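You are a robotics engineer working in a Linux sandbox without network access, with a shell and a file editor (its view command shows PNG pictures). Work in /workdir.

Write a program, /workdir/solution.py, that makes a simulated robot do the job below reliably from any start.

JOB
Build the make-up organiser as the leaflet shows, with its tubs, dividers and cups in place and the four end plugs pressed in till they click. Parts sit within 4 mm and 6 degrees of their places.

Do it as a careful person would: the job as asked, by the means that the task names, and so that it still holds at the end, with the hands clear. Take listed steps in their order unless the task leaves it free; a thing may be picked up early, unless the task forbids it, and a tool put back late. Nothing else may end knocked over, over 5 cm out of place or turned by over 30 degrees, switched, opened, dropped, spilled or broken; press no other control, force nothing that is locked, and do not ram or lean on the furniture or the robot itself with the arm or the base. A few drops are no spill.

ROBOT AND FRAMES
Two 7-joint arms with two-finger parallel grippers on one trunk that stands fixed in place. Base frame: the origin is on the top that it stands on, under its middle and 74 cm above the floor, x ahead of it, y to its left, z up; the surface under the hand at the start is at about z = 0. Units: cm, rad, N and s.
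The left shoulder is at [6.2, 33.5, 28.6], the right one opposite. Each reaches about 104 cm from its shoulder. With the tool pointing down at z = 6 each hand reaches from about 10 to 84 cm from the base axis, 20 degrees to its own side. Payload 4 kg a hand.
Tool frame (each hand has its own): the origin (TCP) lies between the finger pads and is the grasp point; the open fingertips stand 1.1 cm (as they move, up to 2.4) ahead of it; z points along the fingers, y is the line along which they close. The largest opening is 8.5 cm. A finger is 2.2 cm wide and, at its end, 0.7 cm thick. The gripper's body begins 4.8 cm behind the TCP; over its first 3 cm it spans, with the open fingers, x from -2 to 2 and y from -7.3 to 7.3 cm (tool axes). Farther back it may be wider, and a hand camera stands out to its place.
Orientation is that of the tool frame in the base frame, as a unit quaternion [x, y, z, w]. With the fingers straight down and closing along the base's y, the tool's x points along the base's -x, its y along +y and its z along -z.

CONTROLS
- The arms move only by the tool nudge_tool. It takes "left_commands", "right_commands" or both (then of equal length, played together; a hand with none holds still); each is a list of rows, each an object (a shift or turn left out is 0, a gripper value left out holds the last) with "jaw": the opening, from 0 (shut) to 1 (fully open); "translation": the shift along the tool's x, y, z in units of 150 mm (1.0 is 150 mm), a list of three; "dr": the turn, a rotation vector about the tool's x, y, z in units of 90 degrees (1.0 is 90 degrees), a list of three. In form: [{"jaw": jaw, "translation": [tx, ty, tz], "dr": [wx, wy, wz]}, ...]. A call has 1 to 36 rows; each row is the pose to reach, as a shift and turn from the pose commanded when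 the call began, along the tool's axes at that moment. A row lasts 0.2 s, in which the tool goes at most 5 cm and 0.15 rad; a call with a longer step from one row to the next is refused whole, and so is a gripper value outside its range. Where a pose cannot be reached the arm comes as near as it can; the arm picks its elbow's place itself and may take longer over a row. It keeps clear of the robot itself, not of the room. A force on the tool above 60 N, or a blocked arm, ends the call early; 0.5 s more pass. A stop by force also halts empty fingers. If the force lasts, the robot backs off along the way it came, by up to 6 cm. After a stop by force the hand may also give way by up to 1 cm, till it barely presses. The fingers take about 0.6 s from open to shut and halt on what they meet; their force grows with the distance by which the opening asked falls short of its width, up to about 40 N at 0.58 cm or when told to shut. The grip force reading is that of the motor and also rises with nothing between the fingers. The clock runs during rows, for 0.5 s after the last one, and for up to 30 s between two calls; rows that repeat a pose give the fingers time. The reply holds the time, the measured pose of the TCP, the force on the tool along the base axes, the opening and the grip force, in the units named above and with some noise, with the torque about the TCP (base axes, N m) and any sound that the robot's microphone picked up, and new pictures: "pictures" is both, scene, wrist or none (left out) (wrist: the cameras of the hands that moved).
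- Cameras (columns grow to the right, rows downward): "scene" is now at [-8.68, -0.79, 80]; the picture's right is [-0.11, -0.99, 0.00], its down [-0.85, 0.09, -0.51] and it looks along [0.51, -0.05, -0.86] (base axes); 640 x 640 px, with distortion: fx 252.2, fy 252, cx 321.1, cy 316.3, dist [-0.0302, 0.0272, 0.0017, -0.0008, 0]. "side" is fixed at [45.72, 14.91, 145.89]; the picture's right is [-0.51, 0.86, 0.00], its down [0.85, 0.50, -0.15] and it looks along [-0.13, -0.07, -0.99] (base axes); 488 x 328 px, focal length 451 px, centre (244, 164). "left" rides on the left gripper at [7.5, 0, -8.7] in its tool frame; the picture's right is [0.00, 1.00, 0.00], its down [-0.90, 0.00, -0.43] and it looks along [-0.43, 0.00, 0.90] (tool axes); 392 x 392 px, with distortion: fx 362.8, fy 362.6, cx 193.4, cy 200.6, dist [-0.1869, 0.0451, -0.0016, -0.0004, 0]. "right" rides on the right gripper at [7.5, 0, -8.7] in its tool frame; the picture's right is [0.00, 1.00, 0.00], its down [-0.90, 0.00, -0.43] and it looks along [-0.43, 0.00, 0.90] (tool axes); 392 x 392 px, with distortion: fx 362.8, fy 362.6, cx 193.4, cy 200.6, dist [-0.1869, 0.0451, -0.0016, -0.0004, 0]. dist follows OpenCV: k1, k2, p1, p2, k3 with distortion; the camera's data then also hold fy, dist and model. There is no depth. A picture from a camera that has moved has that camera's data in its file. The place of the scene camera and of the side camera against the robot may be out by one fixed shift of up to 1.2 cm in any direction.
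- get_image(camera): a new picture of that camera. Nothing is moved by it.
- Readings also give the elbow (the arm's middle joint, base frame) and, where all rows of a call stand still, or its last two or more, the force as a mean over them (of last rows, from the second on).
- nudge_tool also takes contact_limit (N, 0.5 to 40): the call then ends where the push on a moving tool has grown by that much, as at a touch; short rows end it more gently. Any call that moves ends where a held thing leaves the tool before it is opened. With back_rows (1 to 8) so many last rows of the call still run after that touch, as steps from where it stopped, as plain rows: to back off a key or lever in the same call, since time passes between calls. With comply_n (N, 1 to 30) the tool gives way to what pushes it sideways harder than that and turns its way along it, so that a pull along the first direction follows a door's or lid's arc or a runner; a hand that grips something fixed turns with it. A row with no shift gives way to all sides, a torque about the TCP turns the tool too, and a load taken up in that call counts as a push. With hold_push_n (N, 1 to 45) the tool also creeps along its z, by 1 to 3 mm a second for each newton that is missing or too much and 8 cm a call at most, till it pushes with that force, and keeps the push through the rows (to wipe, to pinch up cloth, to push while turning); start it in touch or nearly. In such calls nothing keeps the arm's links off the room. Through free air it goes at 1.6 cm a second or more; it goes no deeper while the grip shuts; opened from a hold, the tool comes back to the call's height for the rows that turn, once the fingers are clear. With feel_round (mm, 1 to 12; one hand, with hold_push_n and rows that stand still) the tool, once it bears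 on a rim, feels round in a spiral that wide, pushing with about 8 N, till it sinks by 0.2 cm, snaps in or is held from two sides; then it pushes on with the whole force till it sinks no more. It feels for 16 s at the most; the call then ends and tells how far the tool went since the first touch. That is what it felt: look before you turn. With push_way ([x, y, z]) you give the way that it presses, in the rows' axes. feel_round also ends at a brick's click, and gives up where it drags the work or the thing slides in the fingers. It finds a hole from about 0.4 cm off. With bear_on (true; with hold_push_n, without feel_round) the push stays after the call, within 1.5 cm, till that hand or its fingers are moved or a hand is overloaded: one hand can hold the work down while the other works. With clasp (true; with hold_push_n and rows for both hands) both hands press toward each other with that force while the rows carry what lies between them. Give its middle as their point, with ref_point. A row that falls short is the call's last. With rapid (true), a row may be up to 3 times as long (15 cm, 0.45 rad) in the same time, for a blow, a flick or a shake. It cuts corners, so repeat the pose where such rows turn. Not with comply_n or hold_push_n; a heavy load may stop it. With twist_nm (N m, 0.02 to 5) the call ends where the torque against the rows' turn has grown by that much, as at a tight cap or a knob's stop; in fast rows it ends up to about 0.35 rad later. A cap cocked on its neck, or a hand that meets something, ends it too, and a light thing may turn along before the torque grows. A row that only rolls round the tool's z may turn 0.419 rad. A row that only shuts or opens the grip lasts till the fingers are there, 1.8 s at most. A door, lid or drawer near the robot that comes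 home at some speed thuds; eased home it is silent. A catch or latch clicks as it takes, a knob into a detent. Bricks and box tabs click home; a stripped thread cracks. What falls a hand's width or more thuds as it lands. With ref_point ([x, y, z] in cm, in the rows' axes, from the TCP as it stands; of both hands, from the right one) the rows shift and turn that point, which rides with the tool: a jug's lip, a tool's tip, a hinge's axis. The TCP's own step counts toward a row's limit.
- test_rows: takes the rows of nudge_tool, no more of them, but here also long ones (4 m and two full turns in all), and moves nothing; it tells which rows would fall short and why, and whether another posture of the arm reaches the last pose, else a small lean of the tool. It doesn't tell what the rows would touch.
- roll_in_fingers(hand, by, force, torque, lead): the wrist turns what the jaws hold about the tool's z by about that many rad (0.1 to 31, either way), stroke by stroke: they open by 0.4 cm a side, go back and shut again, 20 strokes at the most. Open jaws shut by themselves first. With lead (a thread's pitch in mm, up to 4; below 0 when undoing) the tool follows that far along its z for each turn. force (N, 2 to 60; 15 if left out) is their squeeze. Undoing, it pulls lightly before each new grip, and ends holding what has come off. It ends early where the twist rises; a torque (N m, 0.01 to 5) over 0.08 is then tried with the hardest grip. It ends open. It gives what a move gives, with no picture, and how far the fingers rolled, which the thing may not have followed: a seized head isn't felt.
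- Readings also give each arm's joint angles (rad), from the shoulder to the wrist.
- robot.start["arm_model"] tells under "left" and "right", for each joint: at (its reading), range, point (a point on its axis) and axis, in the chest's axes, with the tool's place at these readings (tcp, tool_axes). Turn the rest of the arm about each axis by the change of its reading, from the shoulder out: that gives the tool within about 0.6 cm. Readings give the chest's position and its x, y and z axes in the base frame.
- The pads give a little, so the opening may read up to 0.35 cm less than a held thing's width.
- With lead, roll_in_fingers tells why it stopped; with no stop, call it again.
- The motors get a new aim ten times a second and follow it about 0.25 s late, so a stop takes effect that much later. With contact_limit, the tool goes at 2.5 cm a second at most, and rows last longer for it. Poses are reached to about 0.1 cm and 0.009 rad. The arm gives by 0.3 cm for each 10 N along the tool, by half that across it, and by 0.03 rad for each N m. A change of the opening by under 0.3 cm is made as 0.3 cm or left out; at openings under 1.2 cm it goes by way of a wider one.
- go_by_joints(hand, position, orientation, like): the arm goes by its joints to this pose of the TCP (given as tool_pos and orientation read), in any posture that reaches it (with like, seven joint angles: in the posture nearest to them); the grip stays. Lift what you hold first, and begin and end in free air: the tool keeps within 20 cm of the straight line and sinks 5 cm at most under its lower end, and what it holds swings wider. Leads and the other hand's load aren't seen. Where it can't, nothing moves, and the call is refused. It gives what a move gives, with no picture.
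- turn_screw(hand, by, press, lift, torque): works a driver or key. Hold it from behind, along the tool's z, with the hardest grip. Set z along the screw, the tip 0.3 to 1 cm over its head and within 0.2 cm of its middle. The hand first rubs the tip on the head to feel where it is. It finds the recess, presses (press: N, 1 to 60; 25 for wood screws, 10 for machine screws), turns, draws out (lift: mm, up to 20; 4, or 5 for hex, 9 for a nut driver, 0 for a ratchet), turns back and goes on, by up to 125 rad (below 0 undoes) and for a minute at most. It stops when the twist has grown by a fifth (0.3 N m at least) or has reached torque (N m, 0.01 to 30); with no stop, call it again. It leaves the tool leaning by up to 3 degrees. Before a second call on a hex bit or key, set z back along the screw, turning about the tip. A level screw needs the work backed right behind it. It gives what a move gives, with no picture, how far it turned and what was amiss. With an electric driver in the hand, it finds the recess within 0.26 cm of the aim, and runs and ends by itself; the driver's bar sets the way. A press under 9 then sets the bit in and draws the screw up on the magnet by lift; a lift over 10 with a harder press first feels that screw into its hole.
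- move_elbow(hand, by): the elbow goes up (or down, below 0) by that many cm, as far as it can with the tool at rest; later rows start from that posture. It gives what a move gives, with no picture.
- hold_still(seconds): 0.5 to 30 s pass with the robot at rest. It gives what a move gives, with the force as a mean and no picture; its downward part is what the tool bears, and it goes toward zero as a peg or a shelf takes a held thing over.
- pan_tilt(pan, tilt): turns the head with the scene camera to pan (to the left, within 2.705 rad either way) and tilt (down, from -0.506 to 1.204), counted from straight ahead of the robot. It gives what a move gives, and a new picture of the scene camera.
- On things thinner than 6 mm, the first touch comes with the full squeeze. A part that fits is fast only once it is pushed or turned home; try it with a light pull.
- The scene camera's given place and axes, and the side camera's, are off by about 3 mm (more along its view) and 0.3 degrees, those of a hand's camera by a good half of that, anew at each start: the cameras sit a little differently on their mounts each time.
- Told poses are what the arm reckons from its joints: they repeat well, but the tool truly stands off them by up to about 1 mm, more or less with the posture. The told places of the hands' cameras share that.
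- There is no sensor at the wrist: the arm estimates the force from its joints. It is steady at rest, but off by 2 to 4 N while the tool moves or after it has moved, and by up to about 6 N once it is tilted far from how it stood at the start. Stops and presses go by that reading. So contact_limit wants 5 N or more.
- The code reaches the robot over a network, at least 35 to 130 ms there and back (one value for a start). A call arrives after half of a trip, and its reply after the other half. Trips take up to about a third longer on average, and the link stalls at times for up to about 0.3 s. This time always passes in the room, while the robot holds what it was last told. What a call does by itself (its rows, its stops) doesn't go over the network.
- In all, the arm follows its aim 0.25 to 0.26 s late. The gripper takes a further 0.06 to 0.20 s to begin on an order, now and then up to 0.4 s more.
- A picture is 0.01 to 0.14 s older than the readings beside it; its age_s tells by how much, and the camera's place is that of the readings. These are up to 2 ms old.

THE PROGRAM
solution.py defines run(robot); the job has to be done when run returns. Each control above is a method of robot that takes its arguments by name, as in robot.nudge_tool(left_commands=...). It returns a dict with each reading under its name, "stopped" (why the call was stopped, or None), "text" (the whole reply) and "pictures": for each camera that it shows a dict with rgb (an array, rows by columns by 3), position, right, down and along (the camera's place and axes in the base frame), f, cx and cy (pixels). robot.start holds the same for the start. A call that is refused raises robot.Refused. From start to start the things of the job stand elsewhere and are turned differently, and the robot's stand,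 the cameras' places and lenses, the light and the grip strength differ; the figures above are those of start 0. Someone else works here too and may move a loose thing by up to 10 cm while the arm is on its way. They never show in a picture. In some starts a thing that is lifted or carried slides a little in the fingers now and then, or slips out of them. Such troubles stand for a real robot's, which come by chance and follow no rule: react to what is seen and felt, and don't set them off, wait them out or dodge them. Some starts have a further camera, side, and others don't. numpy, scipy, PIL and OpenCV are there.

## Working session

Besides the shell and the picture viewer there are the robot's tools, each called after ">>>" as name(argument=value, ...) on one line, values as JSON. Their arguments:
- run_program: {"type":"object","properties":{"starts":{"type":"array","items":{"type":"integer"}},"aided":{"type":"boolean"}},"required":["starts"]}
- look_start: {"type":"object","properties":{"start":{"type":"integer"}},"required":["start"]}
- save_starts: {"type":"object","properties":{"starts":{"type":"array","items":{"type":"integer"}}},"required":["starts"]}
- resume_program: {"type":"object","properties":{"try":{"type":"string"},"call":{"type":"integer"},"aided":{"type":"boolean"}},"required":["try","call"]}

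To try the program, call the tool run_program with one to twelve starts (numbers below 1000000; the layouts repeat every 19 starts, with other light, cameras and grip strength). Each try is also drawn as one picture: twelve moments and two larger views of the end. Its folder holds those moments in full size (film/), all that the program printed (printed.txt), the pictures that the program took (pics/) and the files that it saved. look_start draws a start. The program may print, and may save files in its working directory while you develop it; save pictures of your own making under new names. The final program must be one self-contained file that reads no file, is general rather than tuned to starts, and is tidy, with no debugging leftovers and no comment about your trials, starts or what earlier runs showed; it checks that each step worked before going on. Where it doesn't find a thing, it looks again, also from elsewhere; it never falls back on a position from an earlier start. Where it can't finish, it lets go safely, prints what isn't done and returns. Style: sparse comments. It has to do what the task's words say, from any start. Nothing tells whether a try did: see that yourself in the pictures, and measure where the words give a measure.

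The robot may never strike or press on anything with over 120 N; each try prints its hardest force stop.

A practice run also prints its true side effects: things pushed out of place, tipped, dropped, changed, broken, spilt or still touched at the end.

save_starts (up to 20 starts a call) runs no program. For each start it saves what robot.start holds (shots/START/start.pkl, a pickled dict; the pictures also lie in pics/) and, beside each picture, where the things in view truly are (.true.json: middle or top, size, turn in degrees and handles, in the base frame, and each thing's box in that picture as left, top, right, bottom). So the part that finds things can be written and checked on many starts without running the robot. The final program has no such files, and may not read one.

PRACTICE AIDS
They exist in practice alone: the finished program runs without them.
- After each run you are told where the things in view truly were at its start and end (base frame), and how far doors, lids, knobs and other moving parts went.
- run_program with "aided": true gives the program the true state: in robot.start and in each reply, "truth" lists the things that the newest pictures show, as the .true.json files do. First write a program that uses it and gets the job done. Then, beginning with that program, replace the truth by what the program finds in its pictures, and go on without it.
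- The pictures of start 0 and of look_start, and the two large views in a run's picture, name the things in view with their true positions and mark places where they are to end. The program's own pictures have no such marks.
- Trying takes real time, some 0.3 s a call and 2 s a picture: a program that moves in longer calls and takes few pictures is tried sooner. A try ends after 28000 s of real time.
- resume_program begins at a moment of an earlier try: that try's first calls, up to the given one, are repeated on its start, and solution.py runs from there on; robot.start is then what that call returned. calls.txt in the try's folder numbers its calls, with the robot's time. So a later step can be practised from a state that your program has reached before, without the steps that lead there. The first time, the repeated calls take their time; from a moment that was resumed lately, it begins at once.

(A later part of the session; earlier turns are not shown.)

```bash
cd /workdir && ls && wc -l src/*.py && cat src/a_geom.py
```

```text
dev.py
devtail.py
ds.py
ex1.py
exlib.py
g1.pkl
g1.py
g2.py
g3.py
g4.py
lg.sh
mk.py
mont.py
ortho.py
pics
rs.py
runs
shots
solution.py
src
start0
t1.py
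t2.py
t3.py
v
vf.py
  266 src/a_geom.py
  368 src/b_vision.py
  199 src/c_motion.py
  105 src/d_scene.py
  286 src/e_task.py
 1224 total
"""Builds the make-up organiser with two arms, guided by the cameras on their hands."""
from itertools import product

import cv2
import numpy as np
from scipy.spatial.transform import Rotation

DEG = np.pi / 180
SIGNS = (1, -1)


# ---------------------------------------------------------------- poses (4 x 4 matrices, cm)

def pose(shift=(0, 0, 0), turn=(0, 0, 0)):
    T = np.eye(4)
    T[:3, :3] = cv2.Rodrigues(np.array(turn, float))[0]
    T[:3, 3] = shift
    return T


def spin(angle):
    return pose(turn=(0, 0, angle))


def lean(angle):
    return pose(turn=(0, angle, 0))


def raised(T, by):
    return pose((0, 0, by)) @ T


def inverse(T):
    return np.linalg.inv(T)


def apply(T, points):
    return np.asarray(points, float) @ T[:3, :3].T + T[:3, 3]


def turn_of(T):
    return Rotation.from_matrix(T[:3, :3]).as_rotvec()


def distance(A, B):
    return np.linalg.norm(A[:3, 3] - B[:3, 3])


def ramp(value, low, high):
    return np.clip((value - low) / (high - low), 0, 1)


DOWN = lean(np.pi)


# ---------------------------------------------------------------- shapes

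class Shape:
    """A rigid thing as the edges that a camera sees and the solids that hide or obstruct."""

    def __init__(self, paint=None):
        self.paint = paint
        self.points, self.tangents = np.zeros((0, 3)), np.zeros((0, 3))
        self.boxes, self.tubes, self.hulls = [], [], []

    def _add(self, points, tangents):
        self.points = np.vstack([self.points, points])
        self.tangents = np.vstack([self.tangents, tangents])

    def line(self, a, b, pitch=0.6):
        a, b = np.array(a, float), np.array(b, float)
        length = np.linalg.norm(b - a)
        n = int(np.ceil(length / pitch))
        self._add(a + np.outer((np.arange(n) + 0.5) / n, b - a), np.tile((b - a) / length, (n, 1)))

    def ring(self, x, y, r, z, n=24):
        a = np.arange(n) * 2 * np.pi / n
        self._add(np.c_[x + r * np.cos(a), y + r * np.sin(a), np.full(n, z)], np.c_[-np.sin(a), np.cos(a), 0 * a])

    def rect(self, x, y, half_x, half_y, z, corner, pitch=0.6):
        for s in SIGNS:
            self.line((x - half_x + corner, y + s * half_y, z), (x + half_x - corner, y + s * half_y, z), pitch)
            self.line((x + s * half_x, y - half_y + corner, z), (x + s * half_x, y + half_y - corner, z), pitch)

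    def box(self, xs, ys, zs):
        self.boxes.append([min(xs), min(ys), min(zs), max(xs), max(ys), max(zs)])
        self.hulls.append(np.array(list(product(xs, ys, zs)), float))

    def tube(self, x, y, bore, r, z0, z1):
        self.tubes.append([x, y, bore, r, z0, z1])
        around = np.arange(12) * np.pi / 6
        self.hulls.append(np.array([(x + r * np.cos(a), y + r * np.sin(a), z) for a in around for z in (z0, z1)]))

    def include(self, other, shift):
        x, y, z = shift
        self._add(other.points + shift, other.tangents)
        self.boxes += [np.add(box, (x, y, z, x, y, z)) for box in other.boxes]
        self.tubes += [np.add(tube, (x, y, 0, 0, z, z)) for tube in other.tubes]
        self.hulls += [hull + shift for hull in other.hulls]

    @property
    def corners(self):
        return np.vstack(self.hulls)

    @property
    def middle(self):
        return (self.corners.min(0) + self.corners.max(0)) / 2

    def edges(self, eye):
        """The fixed edges plus the outlines of the round solids as seen from the eye."""
        points, tangents = [self.points], [self.tangents]
        for x, y, _, r, z0, z1 in self.tubes:
            n = max(3, int((z1 - z0) / 0.5))
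            z = z0 + (np.arange(n) + 0.5) / n * (z1 - z0)
            toward = np.arctan2(eye[1] - y, eye[0] - x)
            half = np.arccos(min(1, r / np.hypot(eye[0] - x, eye[1] - y)))
            for a in (toward + half, toward - half):
                points.append(np.c_[np.full(n, x + r * np.cos(a)), np.full(n, y + r * np.sin(a)), z])
                tangents.append(np.tile((0, 0, 1.0), (n, 1)))
        return np.vstack(points), np.vstack(tangents)

    def hides(self, points, eye, grow):
        """Which points are hidden from the eye by the solids, these grown by a margin."""
        ray = eye - points
        ray[abs(ray) < 1e-9] = 1e-9
        hidden = np.zeros(len(points), bool)
        if self.boxes:
            boxes = np.array(self.boxes)
            a = (boxes[:, :3] - grow - points[:, None]) / ray[:, None]
            b = (boxes[:, 3:] + grow - points[:, None]) / ray[:, None]
            enter, leave = np.minimum(a, b).max(2), np.maximum(a, b).min(2)
            hidden |= ((leave > np.maximum(enter, 0)) & (enter < 1)).any(1)
        if self.tubes:
            x, y, bore, r, z0, z1 = np.array(self.tubes).T
            a, b = (z0 - grow - points[:, 2:]) / ray[:, 2:], (z1 + grow - points[:, 2:]) / ray[:, 2:]
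            enter, leave = np.maximum(np.minimum(a, b), 0), np.minimum(np.maximum(a, b), 1)
            origin = (points[:, :1] - x) + 1j * (points[:, 1:2] - y)
            along = ray[:, :1] + 1j * ray[:, 1:2]
            nearest = np.clip(-(origin / along).real, enter, np.maximum(enter, leave))
            farthest = np.maximum(abs(origin + enter * along), abs(origin + leave * along))
            hidden |= ((leave > enter) & (abs(origin + nearest * along) < r + grow) & (farthest > bore - grow)).any(1)
        return hidden


SOCKETS = [(a * 9.8, b * 5.3) for a, b in product(SIGNS, SIGNS)]


def add_sockets(shape, z0, z1):
    for x, y in SOCKETS:
        shape.tube(x, y, 0.8, 1.25, z0, z1)
        shape.ring(x, y, 0.8, z1)
        shape.ring(x, y, 1.25, z1)


def make_base():
    shape = Shape("black")
    shape.box((-11, 11), (-6.5, 6.5), (0, 0.8))
    shape.rect(0, 0, 11, 6.5, 0.8, 0.3)
    shape.rect(0, 0, 11, 6.5, 0, 0.3)
    add_sockets(shape, 0.8, 2.6)
    for x, s in product((4.09, -4.09), SIGNS):
        shape.box((x + s * 3.74, x + s * 3.98), (-4.88, 4.88), (0.8, 1.1))
        shape.box((x - 3.98, x + 3.98), (s * 4.64, s * 4.88), (0.8, 1.1))
        for z in (0.8, 1.1):
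            shape.rect(x, 0, 3.86 + 0.12 * s, 4.76 + 0.12 * s, z, 0.3, 1.2)
    return shape


def make_shelf(ringed):
    shape = Shape("black")
    shape.box((-11, 11), (-6.5, 6.5), (1.4, 1.8))
    shape.rect(0, 0, 11, 6.5, 1.4, 0.3)
    add_sockets(shape, 0, 3.4)
    for x, y in SOCKETS:
        shape.ring(x, y, 1.25, 0)
    for s in SIGNS:
        shape.box((-8.62, 8.62), (s * 6.2, s * 6.5), (1.8, 3.4))
        shape.box((s * 10.7, s * 11), (-4.12, 4.12), (1.8, 3.4))
        for inset, z in ((0, 3.4), (0.3, 3.4), (0.3, 1.8)):
            shape.line((-8.62, s * (6.5 - inset), z), (8.62, s * (6.5 - inset), z))
            shape.line((s * (11 - inset), -4.12, z), (s * (11 - inset), 4.12, z))
        if ringed:
            shape.tube(s * 4.2, 0, 2.66, 2.94, 1.8, 2.6)
            for r, z in product((2.66, 2.94), (1.8, 2.6)):
                shape.ring(s * 4.2, 0, r, z, 32)
            continue
        for end, flank in product(SIGNS, SIGNS):
            xs = (s * 3.4 + flank * 0.27, s * 3.4 + flank * 0.56)
            shape.box(xs, (end * 5.43, end * 6.2), (1.8, 3.4))
            shape.line((xs[0], end * 5.43, 3.4), (xs[1], end * 5.43, 3.4))
            for x in xs:
                shape.line((x, end * 5.5, 3.4), (x, end * 6.15, 3.4), 0.22)
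                shape.line((x, end * 5.43, 2.0), (x, end * 5.43, 3.3), 0.45)
    return shape


def make_post():
    shape = Shape("gold")
    shape.tube(0, 0, 0, 0.8, 0.15, 8.35)
    for r, z in ((0.645, 0), (0.8, 0.15), (0.8, 8.35), (0.645, 8.5)):
        shape.ring(0, 0, r, z)
    return shape


def make_plug():
    shape = Shape("gold")
    shape.tube(0, 0, 0, 0.78, 0.05, 1.2)
    shape.tube(0, 0, 0, 1.25, 1.2, 2.2)
    shape.box((-0.66, 0.66), (-0.66, 0.66), (2.2, 2.5))
    for r, z in ((0.78, 0.05), (1.25, 1.2), (1.25, 2.2), (0.95, 2.5)):
        shape.ring(0, 0, r, z, 32)
    return shape


def make_cup():
    shape = Shape("pink")
    shape.tube(0, 0, 2.23, 2.5, 0.35, 6)
    shape.tube(0, 0, 0, 2.5, 0, 0.35)
    for r, z in ((2.5, 0), (2.23, 0.35), (2.23, 6), (2.5, 6)):
        shape.ring(0, 0, r, z, 40)
    return shape


def make_tub():
    shape = Shape("pink")
    shape.box((-3.3, 3.3), (-4.2, 4.2), (0, 0.3))
    for s in SIGNS:
        shape.box((s * 3.34, s * 3.6), (-4.5, 4.5), (0.25, 3.95))
        shape.box((-3.6, 3.6), (s * 4.24, s * 4.5), (0.25, 3.95))
    for inset, z in ((0, 0.25), (0, 3.95), (0.26, 3.95)):
        shape.rect(0, 0, 3.6 - inset, 4.5 - inset, z, 0.8)
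    return shape


def make_divider():
    shape = Shape("pink")
    shape.box((-0.18, 0.18), (-6, 6), (0, 4.2))
    for s, z in product(SIGNS, (0, 4.2)):
        shape.line((s * 0.18, -5.9, z), (s * 0.18, 5.9, z))
        shape.line((-0.15, s * 6, z), (0.15, s * 6, z), 0.1)
    for a, b in product(SIGNS, SIGNS):
        shape.line((a * 0.18, b * 6, 0.2), (a * 0.18, b * 6, 4.0), 0.5)
    return shape


SHAPES = {"base": make_base(), "grooved shelf": make_shelf(False), "ringed shelf": make_shelf(True),
          "post": make_post(), "plug": make_plug(), "cup": make_cup(), "tub": make_tub(), "divider": make_divider()}
ROUND = ("post", "plug", "cup")
HOLDERS = {"post": Shape(), "divider": Shape()}
HOLDERS["post"].tube(0, 0, 0, 1.2, 0, 1.6)
HOLDERS["divider"].box((-0.55, 0.55), (-6.4, 6.4), (0, 1.2))


def fingertip(gap):
    """How far the fingertips stand ahead of the tool's origin."""
    return np.sqrt(5.7 ** 2 - (gap / 2 - 0.55) ** 2) - 3.28


def make_hand(gap):
    shape, tip, half = Shape(), fingertip(gap), gap / 2
    for s in SIGNS:
        shape.box((-1.1, 1.1), (s * half, s * (half + 0.7)), (tip - 3.75, tip))
        for back, out, wide in ((1.2, 1.35, 0.9), (2.5, 1.9, 1.2), (3.8, 3.0, 1.8)):
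            shape.box((-wide, wide), (s * (half + 0.3), s * (half + out)), (tip - back - 3, tip - back))
    shape.box((-2, 2), (-5.6 - 0.2 * gap, 5.6 + 0.2 * gap), (-9, min(-4.8, tip - 6.5)))
    return shape
```

```bash
cd /workdir && cat src/b_vision.py
```

```text
# ---------------------------------------------------------------- pictures

MOUNT = pose((7.5, 0, -8.73), (0, -25.5 * DEG, 0)) @ spin(np.pi / 2)
WOOD, TRAY = np.array([0.15, 0.25]), np.array([0.01, 0.04])


class Camera:
    """What is learnt about a hand's camera: its true seat on the hand and its colour cast."""

    def __init__(self):
        self.mount = MOUNT
        self.cast = np.zeros(2)

    def seat_by_fingers(self, view):
        fingers, tip = Shape(), fingertip(view.gap)
        for s in SIGNS:
            y = s * view.gap / 2
            fingers.line((-0.8, y, tip), (0.8, y, tip), 0.13)
            fingers.line((-1.1, y, tip - 0.4), (-1.1, y, tip - 3.3), 0.24)
            fingers.line((1.1, y + s * 0.645, tip - 0.45), (1.1, y + s * 0.645, tip - 1), 0.14)
            fingers.line((1.1, y + s * 0.15, tip - 0.37), (1.1, y + s * 0.5, tip - 0.37), 0.04)
        found, _ = fit(fingers, view.tool, [view], (0.45, 0.45, 0.45, 0.002, 0.002, 0.002), (0, 1, 2),
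                       frame=view.tool @ MOUNT, cover=None)
        return inverse(found) @ view.tool @ self.mount

    def calibrate(self, views):
        seats = [self.seat_by_fingers(view) for view in views]
        self.mount = pose(np.median([seat[:3, 3] for seat in seats], 0)) @ pose(turn=turn_of(MOUNT))
        chroma = np.vstack([view.chroma()[:240:4, ::4].reshape(-1, 2) for view in views])
        counts = cv2.GaussianBlur(np.histogram2d(*chroma.T, 120, [(-0.4, 0.8)] * 2)[0], None, 1.5)
        pairs = counts * np.roll(counts, np.rint(100 * (WOOD - TRAY)).astype(int), (0, 1))
        self.cast = (np.array(np.unravel_index(pairs.argmax(), pairs.shape)) - 39.5) / 100 - WOOD


class View:
    """One picture of a hand's camera."""

    def __init__(self, reply, hand, camera):
        self.data = data = reply["pictures"][hand]
        self.camera, self.gap = camera, reply[hand + "_finger_gap"]
        axes = np.array([data["right"], data["down"], data["along"]]).T
        self.tool = pose(reply[hand + "_tool_pos"], Rotation.from_matrix(axes @ MOUNT[:3, :3].T).as_rotvec())
        self.rgb = data["rgb"].astype(np.float32)
        self.hand = make_hand(self.gap)
        self.grain = self._edge_directions()
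        self._paints = None
        self.clear = np.zeros(self.rgb.shape[:2], np.float32)
        self.clear[2:-2, 2:-2] = 1
        for hull in self.hand.hulls[:-1]:
            hull = np.rint(self.project(apply(self.tool, hull))).astype(np.int32)
            cv2.fillConvexPoly(self.clear, cv2.convexHull(hull), 0)
        self.clear = cv2.erode(self.clear, np.ones((9, 9)))

    @property
    def eye(self):
        return (self.tool @ self.camera.mount)[:3, 3]

    def project(self, points):
        local = apply(inverse(self.tool @ self.camera.mount), points)
        depth = np.maximum(local[..., 2], 0.1)
        x, y = np.clip(local[..., 0] / depth, -1, 1), np.clip(local[..., 1] / depth, -1, 1)
        k1, k2, p1, p2, _ = self.data.get("dist", (0,) * 5)
        r2 = x * x + y * y
        radial = 1 + k1 * r2 + k2 * r2 * r2
        u = self.data["f"] * (x * radial + 2 * p1 * x * y + p2 * (r2 + 2 * x * x))
        v = self.data.get("fy", self.data["f"]) * (y * radial + p1 * (r2 + 2 * y * y) + 2 * p2 * x * y)
        return np.stack([u + self.data["cx"], v + self.data["cy"]], -1)

    def shows(self, points, cover):
        """Which points lie in the picture, hidden neither by the hand nor by the (shape, pose) pairs of cover."""
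        pixels = self.project(points)
        seen = ((pixels > 4) & (pixels < np.array(self.rgb.shape[1::-1]) - 5)).all(1)
        for shape, T in [] if cover is None else [(self.hand, self.tool), *cover]:
            back = inverse(T)
            seen[seen] = ~shape.hides(apply(back, points[seen]), apply(back, self.eye), 0.06)
        return seen

    def _edge_directions(self):
        """Per pixel, twice the angle of the edge's normal as a complex number; 1 long at a clear edge."""
        soft = cv2.GaussianBlur(16 * np.sqrt(self.rgb), None, 0.8)
        slope = (cv2.Sobel(soft, -1, 1, 0) + 1j * cv2.Sobel(soft, -1, 0, 1)) / 8
        field = (slope ** 2).sum(2) / ((abs(slope) ** 2).sum(2) + 16)
        return cv2.GaussianBlur(field.real, None, 0.8) + 1j * cv2.GaussianBlur(field.imag, None, 0.8)

    def chroma(self):
        return -np.diff(np.log(cv2.GaussianBlur(self.rgb, None, 0.8) + 8))

    def paint(self, name):
        """Per pixel, how much it looks like that material."""
        if self._paints is None:
            red, yellow = np.moveaxis(self.chroma() - self.camera.cast, 2, 0)
            light = cv2.GaussianBlur(self.rgb.mean(2), None, 0.8)
            bright = np.percentile(light, 85)
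            around = cv2.morphologyEx(light, cv2.MORPH_OPEN, cv2.getStructuringElement(cv2.MORPH_ELLIPSE, (27, 27)))
            gold = ramp(yellow - red, 0.15, 0.23) * ramp(light / bright, 0.15, 0.3)
            glare = ramp(light - around, 20, 45) * ramp(light / bright, 1.05, 1.15) * ramp(red, 0.1, 0.05)
            paints = {"gold": np.maximum(gold, glare),
                      "pink": ramp(red - 0.7 * yellow, 0.07, 0.15) * ramp(yellow, -0.2, -0.1),
                      "black": ramp(light / bright, 0.72, 0.56) * ramp(np.hypot(red - 0.02, yellow - 0.02), 0.2, 0.14),
                      "wood": ramp(yellow, 0.15, 0.2) * (1 - gold)}
            self._paints = {key: value.astype(np.float32) for key, value in paints.items()}
        return self._paints[name]

    def nearest_edges(self, pixels, normals, reach):
        """Offset along each normal to the best edge within reach (px), and that edge's clearness."""
        steps = np.arange(-np.ceil(reach) - 1, np.ceil(reach) + 1.1, 0.5)
        profile = 0
        for aside in (-1, 0, 1):
            at = pixels[:, None] + steps[:, None] * normals[:, None] + aside * (normals[:, ::-1] * (1, -1))[:, None]
            profile = profile + cv2.remap(self.rgb, at.astype(np.float32), None, cv2.INTER_CUBIC,
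                                          borderMode=cv2.BORDER_REPLICATE) / 3
        slope = np.linalg.norm(profile[:, 2:] - profile[:, :-2], axis=2)
        before, here, after = slope[:, :-2], slope[:, 1:-1], slope[:, 2:]
        steps = steps[2:-2]
        merit = ((here >= before) & (here > after)) * np.minimum(here, 25) ** 0.7 * np.exp(-1.4 * (steps / reach) ** 2)
        best = np.arange(len(pixels)), merit.argmax(1)
        between = (before - after)[best] / np.minimum((before - 2 * here + after)[best], -1e-9)
        return steps[best[1]] + 0.25 * np.clip(between, -1, 1), (merit[best] > 0) * ramp(here[best], 2, 12)


def sample(image, pixels):
    column = np.clip(np.rint(pixels[..., 0]).astype(int), 0, image.shape[1] - 1)
    return image[np.clip(np.rint(pixels[..., 1]).astype(int), 0, image.shape[0] - 1), column]


def outline(shape, T, view, cover, frame):
    """The visible edge points of a shape: their pixels, normals and how the pixels move with the pose."""
    eye = apply(inverse(T), view.eye)
    points, tangents = shape.edges(eye)
    free = ~shape.hides(points, eye, -0.02)
    points, tangents = apply(T, points[free]), tangents[free] @ T[:3, :3].T
    pixels = view.project(points)
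    along = view.project(points + 0.01 * tangents) - pixels
    length = np.linalg.norm(along, axis=1)
    keep = view.shows(points, cover) & (length > 0.02)
    points, pixels = points[keep], pixels[keep]
    normals = along[keep, ::-1] * (1, -1) / length[keep, None]
    moves = [points + 1e-3 * axis for axis in frame[:3, :3].T]
    moves += [points + 1e-3 * np.cross(axis, points - frame[:3, 3]) for axis in frame[:3, :3].T]
    return pixels, normals, np.moveaxis(view.project(np.array(moves)) - pixels, 0, 2) / 1e-3


def inward(shape, T, view, pixels, normals):
    """Per edge point, the side of its normal on which the shape lies; 0 away from the silhouette."""
    mask = np.zeros(view.rgb.shape[:2], np.uint8)
    for hull in shape.hulls:
        cv2.fillConvexPoly(mask, cv2.convexHull(np.rint(view.project(apply(T, hull))).astype(np.int32)), 1)
    return sample(mask, pixels + 2.5 * normals).astype(int) - sample(mask, pixels - 2.5 * normals)


def grid_search(shape, T, outlines, spread, axes):
    """The change of pose along the given axes that lays edges on edges and the silhouette round its colour."""
    axes, ranges = list(axes), []
    for axis in axes:
        speed = max(np.percentile(np.linalg.norm(slopes[..., axis], axis=1), 80) for _, (_, _, slopes) in outlines)
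        n = int(np.clip(spread[axis] * speed / 1.7, 1, 11 if len(axes) > 2 else 24))
        ranges.append(np.linspace(-spread[axis], spread[axis], 2 * n + 1))
    trials = np.array(list(product(*ranges)), np.float32)
    merit = 0
    thin = 1 + sum(len(pixels) for _, (pixels, _, _) in outlines) // 260
    for view, parts in outlines:
        pixels, normals, slopes = (part[::thin] for part in parts)
        moved = pixels.astype(np.float32) + np.tensordot(trials, slopes[..., axes].astype(np.float32), (1, 2))
        merit = merit + (sample(view.grain, moved) @ (normals[:, 0] - 1j * normals[:, 1]) ** 2).real
        if shape.paint:
            side = inward(shape, T, view, pixels, normals)
            moved, step, paint = moved[:, side != 0], (1.5 * side[:, None] * normals)[side != 0], view.paint(shape.paint)
            merit = merit + (sample(paint, moved + step) - sample(paint, moved - step)).sum(1)
    change = np.zeros(6)
    change[axes] = trials[np.argmax(merit * (1 - 0.04 * ((trials / spread[axes]) ** 2).sum(1)))]
    return change


def fit(shape, guess, views, spread, search=(), frame=None, cover=()):
    """Fits a shape's edges to the pictures; returns its pose and the share of edges that were found.

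    spread is the doubt in the guess: three shifts and three turns along the axes of frame."""
    spread = np.array(spread, float)
    frame = pose(apply(guess, shape.middle)) if frame is None else frame

    def changed(change):
        return frame @ pose(change[:3], change[3:]) @ inverse(frame) @ guess

    def outlines(change):
        found = [(view, outline(shape, changed(change), view, cover, frame)) for view in views]
        return [(view, parts) for view, parts in found if len(parts[0]) >= 8]

    change = np.zeros(6)
    if search and outlines(change):
        change = grid_search(shape, guess, outlines(change), spread, search)
    for reach in (3, 2, 1.5, 1.5):
        rows, misses, weights = [], [], []
        for view, (pixels, normals, slopes) in outlines(change):
            miss, clearness = view.nearest_edges(pixels, normals, reach)
            rows.append(np.einsum("ni,nik->nk", normals, slopes))
            misses.append(miss)
            weights.append(clearness * min(2, 80 / len(miss)))
        if not rows:
            return guess, 0.0
        rows, misses, weights = np.vstack(rows), np.concatenate(misses), np.concatenate(weights)
        step = np.zeros(6)
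        for _ in range(5):
            weighted = rows.T * weights / (1 + ((misses - rows @ step) / (0.3 * reach)) ** 2)
            step = np.linalg.solve(weighted @ rows + np.diag(spread ** -2), weighted @ misses - change / spread ** 2)
        change += step
    agreement = [(sample(view.grain, pixels) * (normals[:, 0] - 1j * normals[:, 1]) ** 2).real
                 for view, (pixels, normals, _) in outlines(change)]
    return changed(change), np.concatenate(agreement).mean() if agreement else 0.0


def painted(shape, T, views, cover=()):
    """The share of a shape's picture that has its colour."""
    points = apply(T, shape.middle + 0.75 * (shape.points - shape.middle))
    values = [value for view in views
              for value in sample(view.paint(shape.paint), view.project(points[view.shows(points, cover)]))]
    return np.mean(values) if values else 0.0


# ---------------------------------------------------------------- finding things

CELL = 0.2
TRAY_HALF, TRAY_FLOOR, TRAY_RIM = (15.1, 16.0), 0.5, 0.9
FOUND, SURE = 0.3, 0.5


class Plan:
    """A patch of the table as a raster, rows along y and columns along x."""

    def __init__(self, low, high):
        self.low = np.array(low, float)
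        self.x, self.y = np.meshgrid(np.arange(low[0], high[0], CELL), np.arange(low[1], high[1], CELL))

    def cells(self, points):
        return (np.asarray(points)[..., :2] - self.low) / CELL

    def stamp(self, points):
        """The cells under the convex hull of the points."""
        mask = np.zeros(self.x.shape, np.uint8)
        cv2.fillConvexPoly(mask, cv2.convexHull(np.rint(self.cells(points) * 16).astype(np.int32)), 1, shift=4)
        return mask

    def paint(self, views, name, z):
        """The mean of the pictures' paint on the level z; things at that level come out sharp."""
        points = np.dstack([self.x, self.y, np.full_like(self.x, z)])
        total, weight = 0, 0.05
        for view in views:
            pixels = view.project(points).astype(np.float32)
            seen = cv2.remap(view.clear, pixels, None, cv2.INTER_LINEAR)
            total, weight = total + seen * cv2.remap(view.paint(name), pixels, None, cv2.INTER_LINEAR), weight + seen
        return total / weight


def disc(radius):
    size = 2 * int(round(radius / CELL)) + 1
    return cv2.getStructuringElement(cv2.MORPH_ELLIPSE, (size, size))


def foot(kind, T):
    """The height of a part's lowest point."""
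    return apply(T, np.vstack([SHAPES[kind].corners, SHAPES[kind].points]))[:, 2].min()


def resting(kind, turn):
    """The pose of a part so turned, lying on z = 0 with its middle over the origin."""
    T = pose(turn=turn)
    middle = apply(T, SHAPES[kind].middle)
    return pose((-middle[0], -middle[1], -foot(kind, T))) @ T


# the ways in which a part can rest: its turn, the level where it shows best, the span and step of headings to try
UPRIGHT, ON_SIDE, ON_HEAD = (0, 0, 0), (0, np.pi / 2, 0), (0, np.pi, 0)
RESTS = {"base": [(UPRIGHT, 0.8, 180, 5)],
         "grooved shelf": [(UPRIGHT, 2.6, 180, 5)],
         "ringed shelf": [(UPRIGHT, 2.6, 180, 5)],
         "tub": [(UPRIGHT, 3.0, 180, 6)],
         "cup": [(UPRIGHT, 4.5, 1, 1)],
         "divider": [(UPRIGHT, 4.2, 180, 3)],
         "post": [(UPRIGHT, 8.5, 1, 1), (ON_SIDE, 0.8, 180, 6)],
         "plug": [(UPRIGHT, 2.3, 1, 1), (ON_SIDE, 1.3, 360, 30), (ON_HEAD, 1.2, 1, 1)]}


def sightings(kind, rest, views, plan, taken, count):
    """Rough poses at which a blot of the part's colour has the part's outline."""
    turn, level, span, step = rest
    shape, T = SHAPES[kind], resting(kind, turn)
    paint = plan.paint(views, shape.paint, level + TRAY_FLOOR / 2).astype(np.float32) * ~taken
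    reach = np.linalg.norm(apply(T, shape.corners)[:, :2], axis=1).max() + 1.6
    half = np.ceil(reach / CELL) * CELL
    small = Plan((-half, -half), (half + CELL / 2, half + CELL / 2))
    headings = np.arange(0, span, step) * DEG
    best, heading = np.full(paint.shape, -1, np.float32), np.zeros(paint.shape)
    for angle in headings:
        inside = small.stamp(apply(spin(angle) @ T, shape.corners))
        around = cv2.dilate(inside, disc(1.2)) - cv2.dilate(inside, disc(0.4))
        merit = cv2.filter2D(paint, -1, inside / inside.sum() - around / around.sum(), borderType=cv2.BORDER_CONSTANT)
        heading[merit > best] = angle
        best = np.maximum(best, merit)
    for _ in range(count):
        cell = np.unravel_index(best.argmax(), best.shape)
        if best[cell] < 0.2:
            return
        x, y = plan.x[cell], plan.y[cell]
        for angle in headings if kind == "plug" else [heading[cell]]:
            yield pose((x, y, 0), (0, 0, angle)) @ T
        best[np.hypot(plan.x - x, plan.y - y) < 0.6 * reach] = 0


def facing(views, shape, T, count=4):
    """The views that show most of a part."""
    corners = apply(T, shape.points[::4])
    shown = [(view.shows(corners, ()).mean() - 0.002 * np.linalg.norm(view.eye - T[:3, 3]), i)
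             for i, view in enumerate(views)]
    return [views[i] for share, i in sorted(shown, reverse=True)[:count] if share > 0.25]


def holder(kind, T):
    """The tray's stand round the foot of an upright post or divider, as a list of (shape, pose)."""
    return [(HOLDERS[kind], T)] if kind in HOLDERS and T[2, 2] > 0.9 else []


def doubt(kind, T, shift):
    """The spread and the search axes for fitting a part that rests on something."""
    height, rocking = (0.25, 0.03) if "shelf" in kind else (0.03, 0.004)
    if kind in ROUND and abs(T[2, 2]) > 0.9:
        return (shift, shift, height, rocking, rocking, 1e-4), (0, 1)
    return (shift, shift, height, rocking, rocking, shift * (0.3 if kind == "plug" else 0.1)), (0, 1, 5)


def settle(kind, guess, views, cover, shift):
    """Refines a rough pose; returns it with a score for how well edges and colour bear it out."""
    shape = SHAPES[kind]
    cover = [(other, T) for other, T in cover if distance(T, guess) < 25]
    T, _ = fit(shape, guess, views, *doubt(kind, guess, shift), cover=cover + holder(kind, guess))
    cover += holder(kind, T)
    T, support = fit(shape, T, views, *doubt(kind, T, 0.25), cover=cover)
    return T, support * min(1, painted(shape, T, views, cover) / 0.7)


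def find_outline(wood, plan, bands, allowed, span):
    """The pose at which the weighted bands, each a list of (xs, ys) rectangles, cover the most wood."""
    small, best = Plan((-26, -26), (26.1, 26.1)), (-np.inf, None)
    for angle in np.arange(-span, span + 1) * DEG:
        kernel = 0
        for weight, rectangles in bands:
            band = np.max([small.stamp(apply(spin(angle), list(product(xs, ys, [0])))) for xs, ys in rectangles], 0)
            kernel = kernel + weight * band / band.sum()
        merit = cv2.filter2D(wood, -1, kernel, borderType=cv2.BORDER_CONSTANT) * allowed
        cell = np.unravel_index(merit.argmax(), merit.shape)
        if merit[cell] > best[0]:
            best = merit[cell], pose((plan.x[cell], plan.y[cell], 0), (0, 0, angle))
    return best[1]


def find_leaflet(wood, plan):
    """The pose of the middle of the leaflet's foot: a long edge with wood before it and beside it."""
    bands = [(0.7, [((-1.4, -0.2), (-20, 20))]), (0.3, [((0.2, 1.6), (s * 22, s * 24)) for s in SIGNS]),
             (-1, [((0.2, 1.6), (-20, 20))])]
    return find_outline(wood, plan, bands, (abs(plan.x - 52) < 16) & (abs(plan.y) < 25), 8)


def find_tray(wood, plan, side):
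    def frame(a, b):
        x, y = TRAY_HALF
        return [band for s in SIGNS for band in (((s * (x + a), s * (x + b)), (-y, y)), ((-x, x), (s * (y + a), s * (y + b))))]

    return find_outline(wood, plan, [(1, frame(0.1, 0.9)), (-1, frame(-0.9, -0.1))], side * plan.y > 5, 25)
```

```bash
cd /workdir && cat src/c_motion.py src/d_scene.py
```

```text
# ---------------------------------------------------------------- moving the arms

SHOULDER = np.array([6, 33, 28.58])
UPPER_ARM, FOREARM, HAND_LENGTH = 42.08, 31.43, 30.95
OPEN = 8.5
TALL = 150
MARGINS = (0.25, 0.7, 1.4, 2.6)


class Trouble(Exception):
    """A step went wrong in a way that calls for a fresh look and another try."""


def pointing(at, heading, tilt=0.0):
    """A tool pose with the fingers down; a positive tilt leans the wrist to the camera's side."""
    return pose(at, (0, 0, heading)) @ lean(-tilt) @ DOWN


def joint_angles(tools, side):
    """The joints for an array of tool poses, with the elbow straight above the line from shoulder to wrist."""
    mirror = np.diag([1, side, 1, 1])
    tools = mirror @ np.asarray(tools) @ mirror
    wrist = tools[:, :3, 3] - HAND_LENGTH * tools[:, :3, 2] - SHOULDER
    span = np.linalg.norm(wrist, axis=1)
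    azimuth = np.arctan2(wrist[:, 1], wrist[:, 0])
    elbow = np.arccos(np.clip((span ** 2 - UPPER_ARM ** 2 - FOREARM ** 2) / (2 * UPPER_ARM * FOREARM), -1, 1))
    upper = np.arccos(wrist[:, 2] / span) - np.arctan2(FOREARM * np.sin(elbow), UPPER_ARM + FOREARM * np.cos(elbow))
    forearm = Rotation.from_euler("ZY", np.c_[azimuth, upper + elbow]).as_matrix()
    W = forearm.transpose(0, 2, 1) @ tools[:, :3, :3] * (-1, -1, 1)
    return np.c_[-azimuth, upper, 0 * span, elbow, np.arctan2(W[:, 1, 2], W[:, 0, 2]),
                 np.arccos(np.clip(W[:, 2, 2], -1, 1)), np.arctan2(W[:, 2, 1], -W[:, 2, 0])]


def joint_room(tools, side):
    """How far (rad) the tightest joint is from its working range; below 0 the pose is out of reach."""
    q = joint_angles(tools, side)
    return np.min([1.5 - abs(q[:, 0]), q[:, 3] - 0.3, 2.49 - q[:, 3], 1.9 - abs(q[:, 4]), q[:, 5] - 0.3,
                   2.0 - q[:, 5], 2.85 - abs(q[:, 6])], 0)


def box_points(low, high, pitch):
    """Points on a box's faces."""
    axes = [np.linspace(a, b, int(np.ceil((b - a) / pitch)) + 1) for a, b in zip(low, high)]
    points = np.stack(np.meshgrid(*axes), -1).reshape(-1, 3)
    return points[((points == low) | (points == high)).any(1)]


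def hand_points(gap):
    """Points on the outside of fingers, palm, camera and wrist, in the tool's frame."""
    boxes = [(box, 0.75 if box[5] > 0.8 else 1.3) for box in np.array(make_hand(gap).boxes)]
    boxes += [(np.array(box), 2) for box in ((4, -3, -12.5, 10.8, 3, -7.5), (-6, -3.5, -12, -2, 3.5, -7),
                                             (-4, -4, -17, 4, 4, -8.5), (0, -5.7, -17, 8.8, 5.7, -13.5))]
    boxes.append((np.array((-4.5, -4.5, -35, 4.5, 4.5, -17)), 3))
    return np.vstack([box_points(box[:3], box[3:], pitch) for box, pitch in boxes])


class Terrain:
    """The height of whatever stands in the way, widened by each of the margins."""

    def __init__(self, plan, height):
        self.plan = plan
        self.levels = [cv2.dilate(height.astype(np.float32), disc(margin)) + 0.5 * margin for margin in MARGINS]

    def lift(self, tools, points):
        """For each margin and tool pose, how far it has to rise for the points to be clear."""
        tools = np.asarray(tools, np.float32)
        points = points.astype(np.float32) @ tools[:, :3, :3].transpose(0, 2, 1) + tools[:, None, :3, 3]
        cells = self.plan.cells(points)
        return np.array([(sample(level, cells) - points[..., 2]).max(1) for level in self.levels])


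def between(A, B, step=4.0, turn=0.12, extra_turns=0):
    """Poses from A to B that start and end gently, turning about the vertical the short way or a longer one."""
    heading = np.angle((B[0, 1] + 1j * B[1, 1]) / (A[0, 1] + 1j * A[1, 1])) + 2 * np.pi * extra_turns
    rest = turn_of(inverse(A) @ spin(-heading) @ B)
    n = int(np.ceil(1.3 * max(distance(A, B) / step, (abs(heading) + np.linalg.norm(rest)) / turn, 0.1)))
    speed = np.minimum(1, (0.5 + np.minimum(np.arange(n), np.arange(n)[::-1])) / (0.2 * n))
    path = []
    for share in np.cumsum(speed) / speed.sum():
        T = spin(share * heading) @ A @ pose(turn=share * rest)
        T[:3, 3] = A[:3, 3] + share * (B[:3, 3] - A[:3, 3])
        path.append(T)
    return path


def arch(across, terrain, points, floor, low):
    """The poses raised over the floor and over what lies under them, closely if low."""
    z = np.array([T[2, 3] for T in across])
    lifts = terrain.lift(across, points)[:3 if low else 4] + 0.3
    lift = np.where(lifts < TALL / 2, lifts, -np.inf).max(0)
    lift[lifts[0] >= TALL / 2] = TALL
    need = z + np.maximum(lift, [floor - apply(T, points)[:, 2].min() for T in across])
    need = np.maximum(need, min(z[0], z[-1]) if low else z)
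    need[[0, -1]] = np.maximum(need, z)[[0, -1]]
    rows = np.arange(len(z))
    if not low:
        need = np.minimum(np.maximum.accumulate(need), np.maximum.accumulate(need[::-1])[::-1])
    need = (need - (3 if low else 2) * np.maximum(abs(rows - rows[:, None]) - 1, 0)).max(1)
    return [raised(T, by) for T, by in zip(across, need - z)]


def route(A, B, side, terrain, points, carrying):
    """A way up from A, across and down to B that keeps the points clear; None if there is none.

    What is carried goes low and slowly, so that it would not fall far."""
    def over_hub(T):
        return pointing((36, 22 * side, T[2, 3]), np.arctan2(-T[0, 1], T[1, 1]))

    floor, step = (3.3, 2) if carrying else (10.5, 4)
    room = min(0, *joint_room([A, B], side)) - 0.02
    for by_hub, higher, extra in product((False, True), (0, 6, 14), (0, 1, -1)):
        first, last = (over_hub(A), over_hub(B)) if by_hub else (A, B)
        across = between(first, last, step, extra_turns=extra)
        if by_hub:
            across = between(A, first, step) + across + between(last, B, step)
        across = arch([A] + across, terrain, points, floor + higher, carrying)
        if max(T[2, 3] for T in across) < 50 and joint_room(across, side).min() > room:
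            return between(A, across[0], 3) + across[1:] + between(across[-1], B, 0.75 * step)
    return None


class Arm:
    def __init__(self, robot, name, side):
        self.robot, self.name, self.side = robot, name, side
        self.camera = Camera()
        self.load, self.grip = None, None
        self.home = pointing((28, 42 * side, 37), np.pi)
        self.read(robot.start)
        self.aim = self.at

    def read(self, reply):
        self.reply = reply
        self.at = pose(reply[self.name + "_tool_pos"], Rotation.from_quat(reply[self.name + "_orientation"]).as_rotvec())
        self.gap = reply[self.name + "_finger_gap"]
        self.force = np.array(reply[self.name + "_ft_force"])

    def points(self, gap=None):
        """Points on the hand and on what it holds, in the tool's frame."""
        points = hand_points(self.gap if gap is None else gap)
        if self.load:
            return np.vstack([points, apply(self.grip, np.vstack([self.load.shape.points, self.load.shape.corners]))])
        return points

    def call(self, path, gap=None, **options):
        """Plays one call's worth of poses; tells whether it ran to its end."""
        steps = [inverse(self.aim) @ T for T in path]
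        rows = [{"translation": (step[:3, 3] / 15).round(6).tolist(),
                 "dr": (turn_of(step) / (np.pi / 2)).round(6).tolist()} for step in steps]
        if gap is not None:
            rows[0]["jaw"] = float(np.clip(gap / OPEN, 0, 1))
        self.read(self.robot.nudge_tool(**{self.name + "_commands": rows}, **options))
        stopped = self.reply["stopped"]
        self.aim = path[-1] if not stopped and distance(self.at, path[-1]) < 0.4 else self.at
        if self.load and "left the" in (stopped or ""):
            self.load = None
            raise Trouble("the part slipped out of the fingers")
        return not stopped

    def follow(self, path, gap=None, look=False, **options):
        """Plays a path of any length; with look, takes a picture at its end."""
        path = list(path) + [path[-1]] * 2 * look
        while path:
            n = 1
            while n < min(len(path), 36) and np.linalg.norm(turn_of(inverse(self.aim) @ path[n])) < 2.9:
                n += 1
            part, path = path[:n], path[n:]
            if not self.call(part, gap, **options, **({"pictures": "wrist"} if look and not path else {})):
                return False
        return True

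    def go(self, path, gap=None, look=False):
        """Follows a path that ought to be free."""
        if not self.follow(path, gap, look):
            raise Trouble(f"the {self.name} arm was stopped: {self.reply['stopped']}")
        return View(self.reply, self.name, self.camera) if look else None

    def move(self, target, gap=None, look=False, step=3.0):
        return self.go(between(self.aim, target, step), gap, look)

    def feel(self, target, step, limit):
        """Goes straight toward the target till a touch; tells whether it got there untouched."""
        return self.follow(between(self.aim, target, step, 0.05), contact_limit=limit)

    def push(self, force, rows=5, **options):
        """Bears straight down with that force."""
        self.call([self.aim] * rows, hold_push_n=force, push_way=(-self.aim[2, :3]).tolist(), **options)
        self.aim = self.at

    def jaws(self, gap):
        self.call([self.aim] * 3, gap)

    def unwind(self, target):
        """Takes the plain posture at the target, by the joints."""
        like = joint_angles([target], self.side)[0].tolist()
        self.read(self.robot.go_by_joints(hand=self.name, position=target[:3, 3].tolist(), like=like,
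                                          orientation=Rotation.from_matrix(target[:3, :3]).as_quat().tolist()))
        self.aim = self.at


# ---------------------------------------------------------------- what stands where

STOCK = {"ringed shelf": 1, "base": 1, "grooved shelf": 1, "tub": 2, "cup": 2, "divider": 2, "post": 8, "plug": 4}
LEAFLET_HALF_WIDTH, LEAFLET_HEIGHT, LEAFLET_SLOPE = 22, 28, 2.4


class Part:
    def __init__(self, kind, T):
        self.kind, self.shape, self.pose = kind, SHAPES[kind], T

    @property
    def middle(self):
        return apply(self.pose, self.shape.middle)


class Scene:
    def __init__(self):
        self.plan = Plan((-4, -84), (84, 84))
        self.loose, self.built = [], []
        self.leaflet = pose((45, 0, 0))
        self.left, self.right, self.far = 62, -58, 64
        self.ground = np.zeros(self.plan.x.shape, np.float32)

    @property
    def base(self):
        return self.built[0]

    def cover(self, but=None):
        parts = [part for part in self.built + self.loose if part is not but]
        return [(part.shape, part.pose) for part in parts]

    def shift_built(self, change):
        for part in self.built:
            part.pose = change @ part.pose

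    def behind_leaflet(self):
        """Per cell, how far it lies behind the leaflet's foot; below 0 where the leaflet isn't."""
        local = apply(inverse(self.leaflet), np.dstack([self.plan.x, self.plan.y, 0 * self.plan.x]))
        return np.where(abs(local[..., 1]) < LEAFLET_HALF_WIDTH, local[..., 0], -1)

    def taken(self):
        """The cells in which no further part is to be looked for."""
        taken = self.behind_leaflet() > 0
        for part in self.built + self.loose:
            taken |= self.plan.stamp(apply(part.pose, part.shape.corners)) > 0
        return taken

    def missing(self, kind):
        return STOCK[kind] - sum(part.kind == kind for part in self.built + self.loose)

    def learn_room(self, views):
        wood = self.plan.paint(views, "wood", TRAY_FLOOR).astype(np.float32)
        self.leaflet = find_leaflet(wood, self.plan)
        self.trays = np.zeros(wood.shape, np.uint8)
        for side in SIGNS:
            corners = [(a * TRAY_HALF[0], b * TRAY_HALF[1], 0) for a, b in product(SIGNS, SIGNS)]
            self.trays |= self.plan.stamp(apply(find_tray(wood, self.plan, side), corners))
        self.ground = np.where(cv2.erode(self.trays, disc(0.6)), TRAY_FLOOR, TRAY_RIM * self.trays)

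    def grounded(self, kind, T):
        """The pose lowered or raised on to the tray or the table under it."""
        on_tray = sample(self.trays, self.plan.cells(apply(T, SHAPES[kind].middle)))
        return raised(T, TRAY_FLOOR * (0.5 if "shelf" in kind else on_tray) - foot(kind, T))

    def examine(self, kind, guess, views, shift=0.9):
        part = Part(kind, self.grounded(kind, guess))
        part.pose, part.score = settle(kind, part.pose, facing(views, part.shape, part.pose), self.cover(), shift)
        return part

    def discover(self, views):
        """Adds the missing parts that the views clearly show; returns the doubtful sightings."""
        doubtful = []
        for rests, paint in product((slice(1), slice(1, None)), ("black", "pink", "gold")):
            kinds = [kind for kind in STOCK if SHAPES[kind].paint == paint and self.missing(kind)]
            count, taken = sum(map(self.missing, kinds)) + 2, self.taken()
            found = [self.examine(kind, guess, views) for kind in kinds for rest in RESTS[kind][rests]
                     for guess in sightings(kind, rest, views, self.plan, taken, count)]
            for part in sorted(found, key=lambda part: -part.score):
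                if part.score > FOUND and self.missing(part.kind) and not sample(self.taken(), self.plan.cells(part.middle)):
                    (doubtful if part.score < SURE else self.built if part.kind == "base" else self.loose).append(part)
        return [part for part in doubtful if self.missing(part.kind)]

    def terrain(self, other_arm, but=None):
        """What an arm has to keep clear of while the other one is at home."""
        plan = self.plan
        height = np.maximum(self.ground, np.minimum(LEAFLET_SLOPE * self.behind_leaflet(), LEAFLET_HEIGHT))
        solids = self.cover(but) + [stand for part in self.loose for stand in holder(part.kind, part.pose)]
        for shape, T in solids:
            for hull in shape.hulls:
                hull = apply(T, hull)
                height = np.maximum(height, plan.stamp(hull) * np.float32(hull[:, 2].max()))
        for side in SIGNS:
            height[np.hypot(plan.x - SHOULDER[0], plan.y - side * SHOULDER[1]) < 5.5] = 36
        other = np.vstack([apply(other_arm.home, other_arm.points()), SHOULDER * (1, other_arm.side, 1)])
        height[plan.stamp(other) > 0] = TALL
        height[(plan.x < 2) | (plan.x > self.far) | (plan.y < self.right) | (plan.y > self.left)] = TALL
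        return Terrain(plan, height)

    def set_bounds(self):
        """Walls may stand close by, so the arms keep near the area in which things were seen."""
        corners = np.vstack([apply(part.pose, part.shape.corners) for part in self.loose + self.built])
        self.left, self.right = max(60, corners[:, 1].max() + 10), min(-55, corners[:, 1].min() - 10)
        self.far = max(self.leaflet[0, 3] + 17, corners[:, 0].max() + 5)
```

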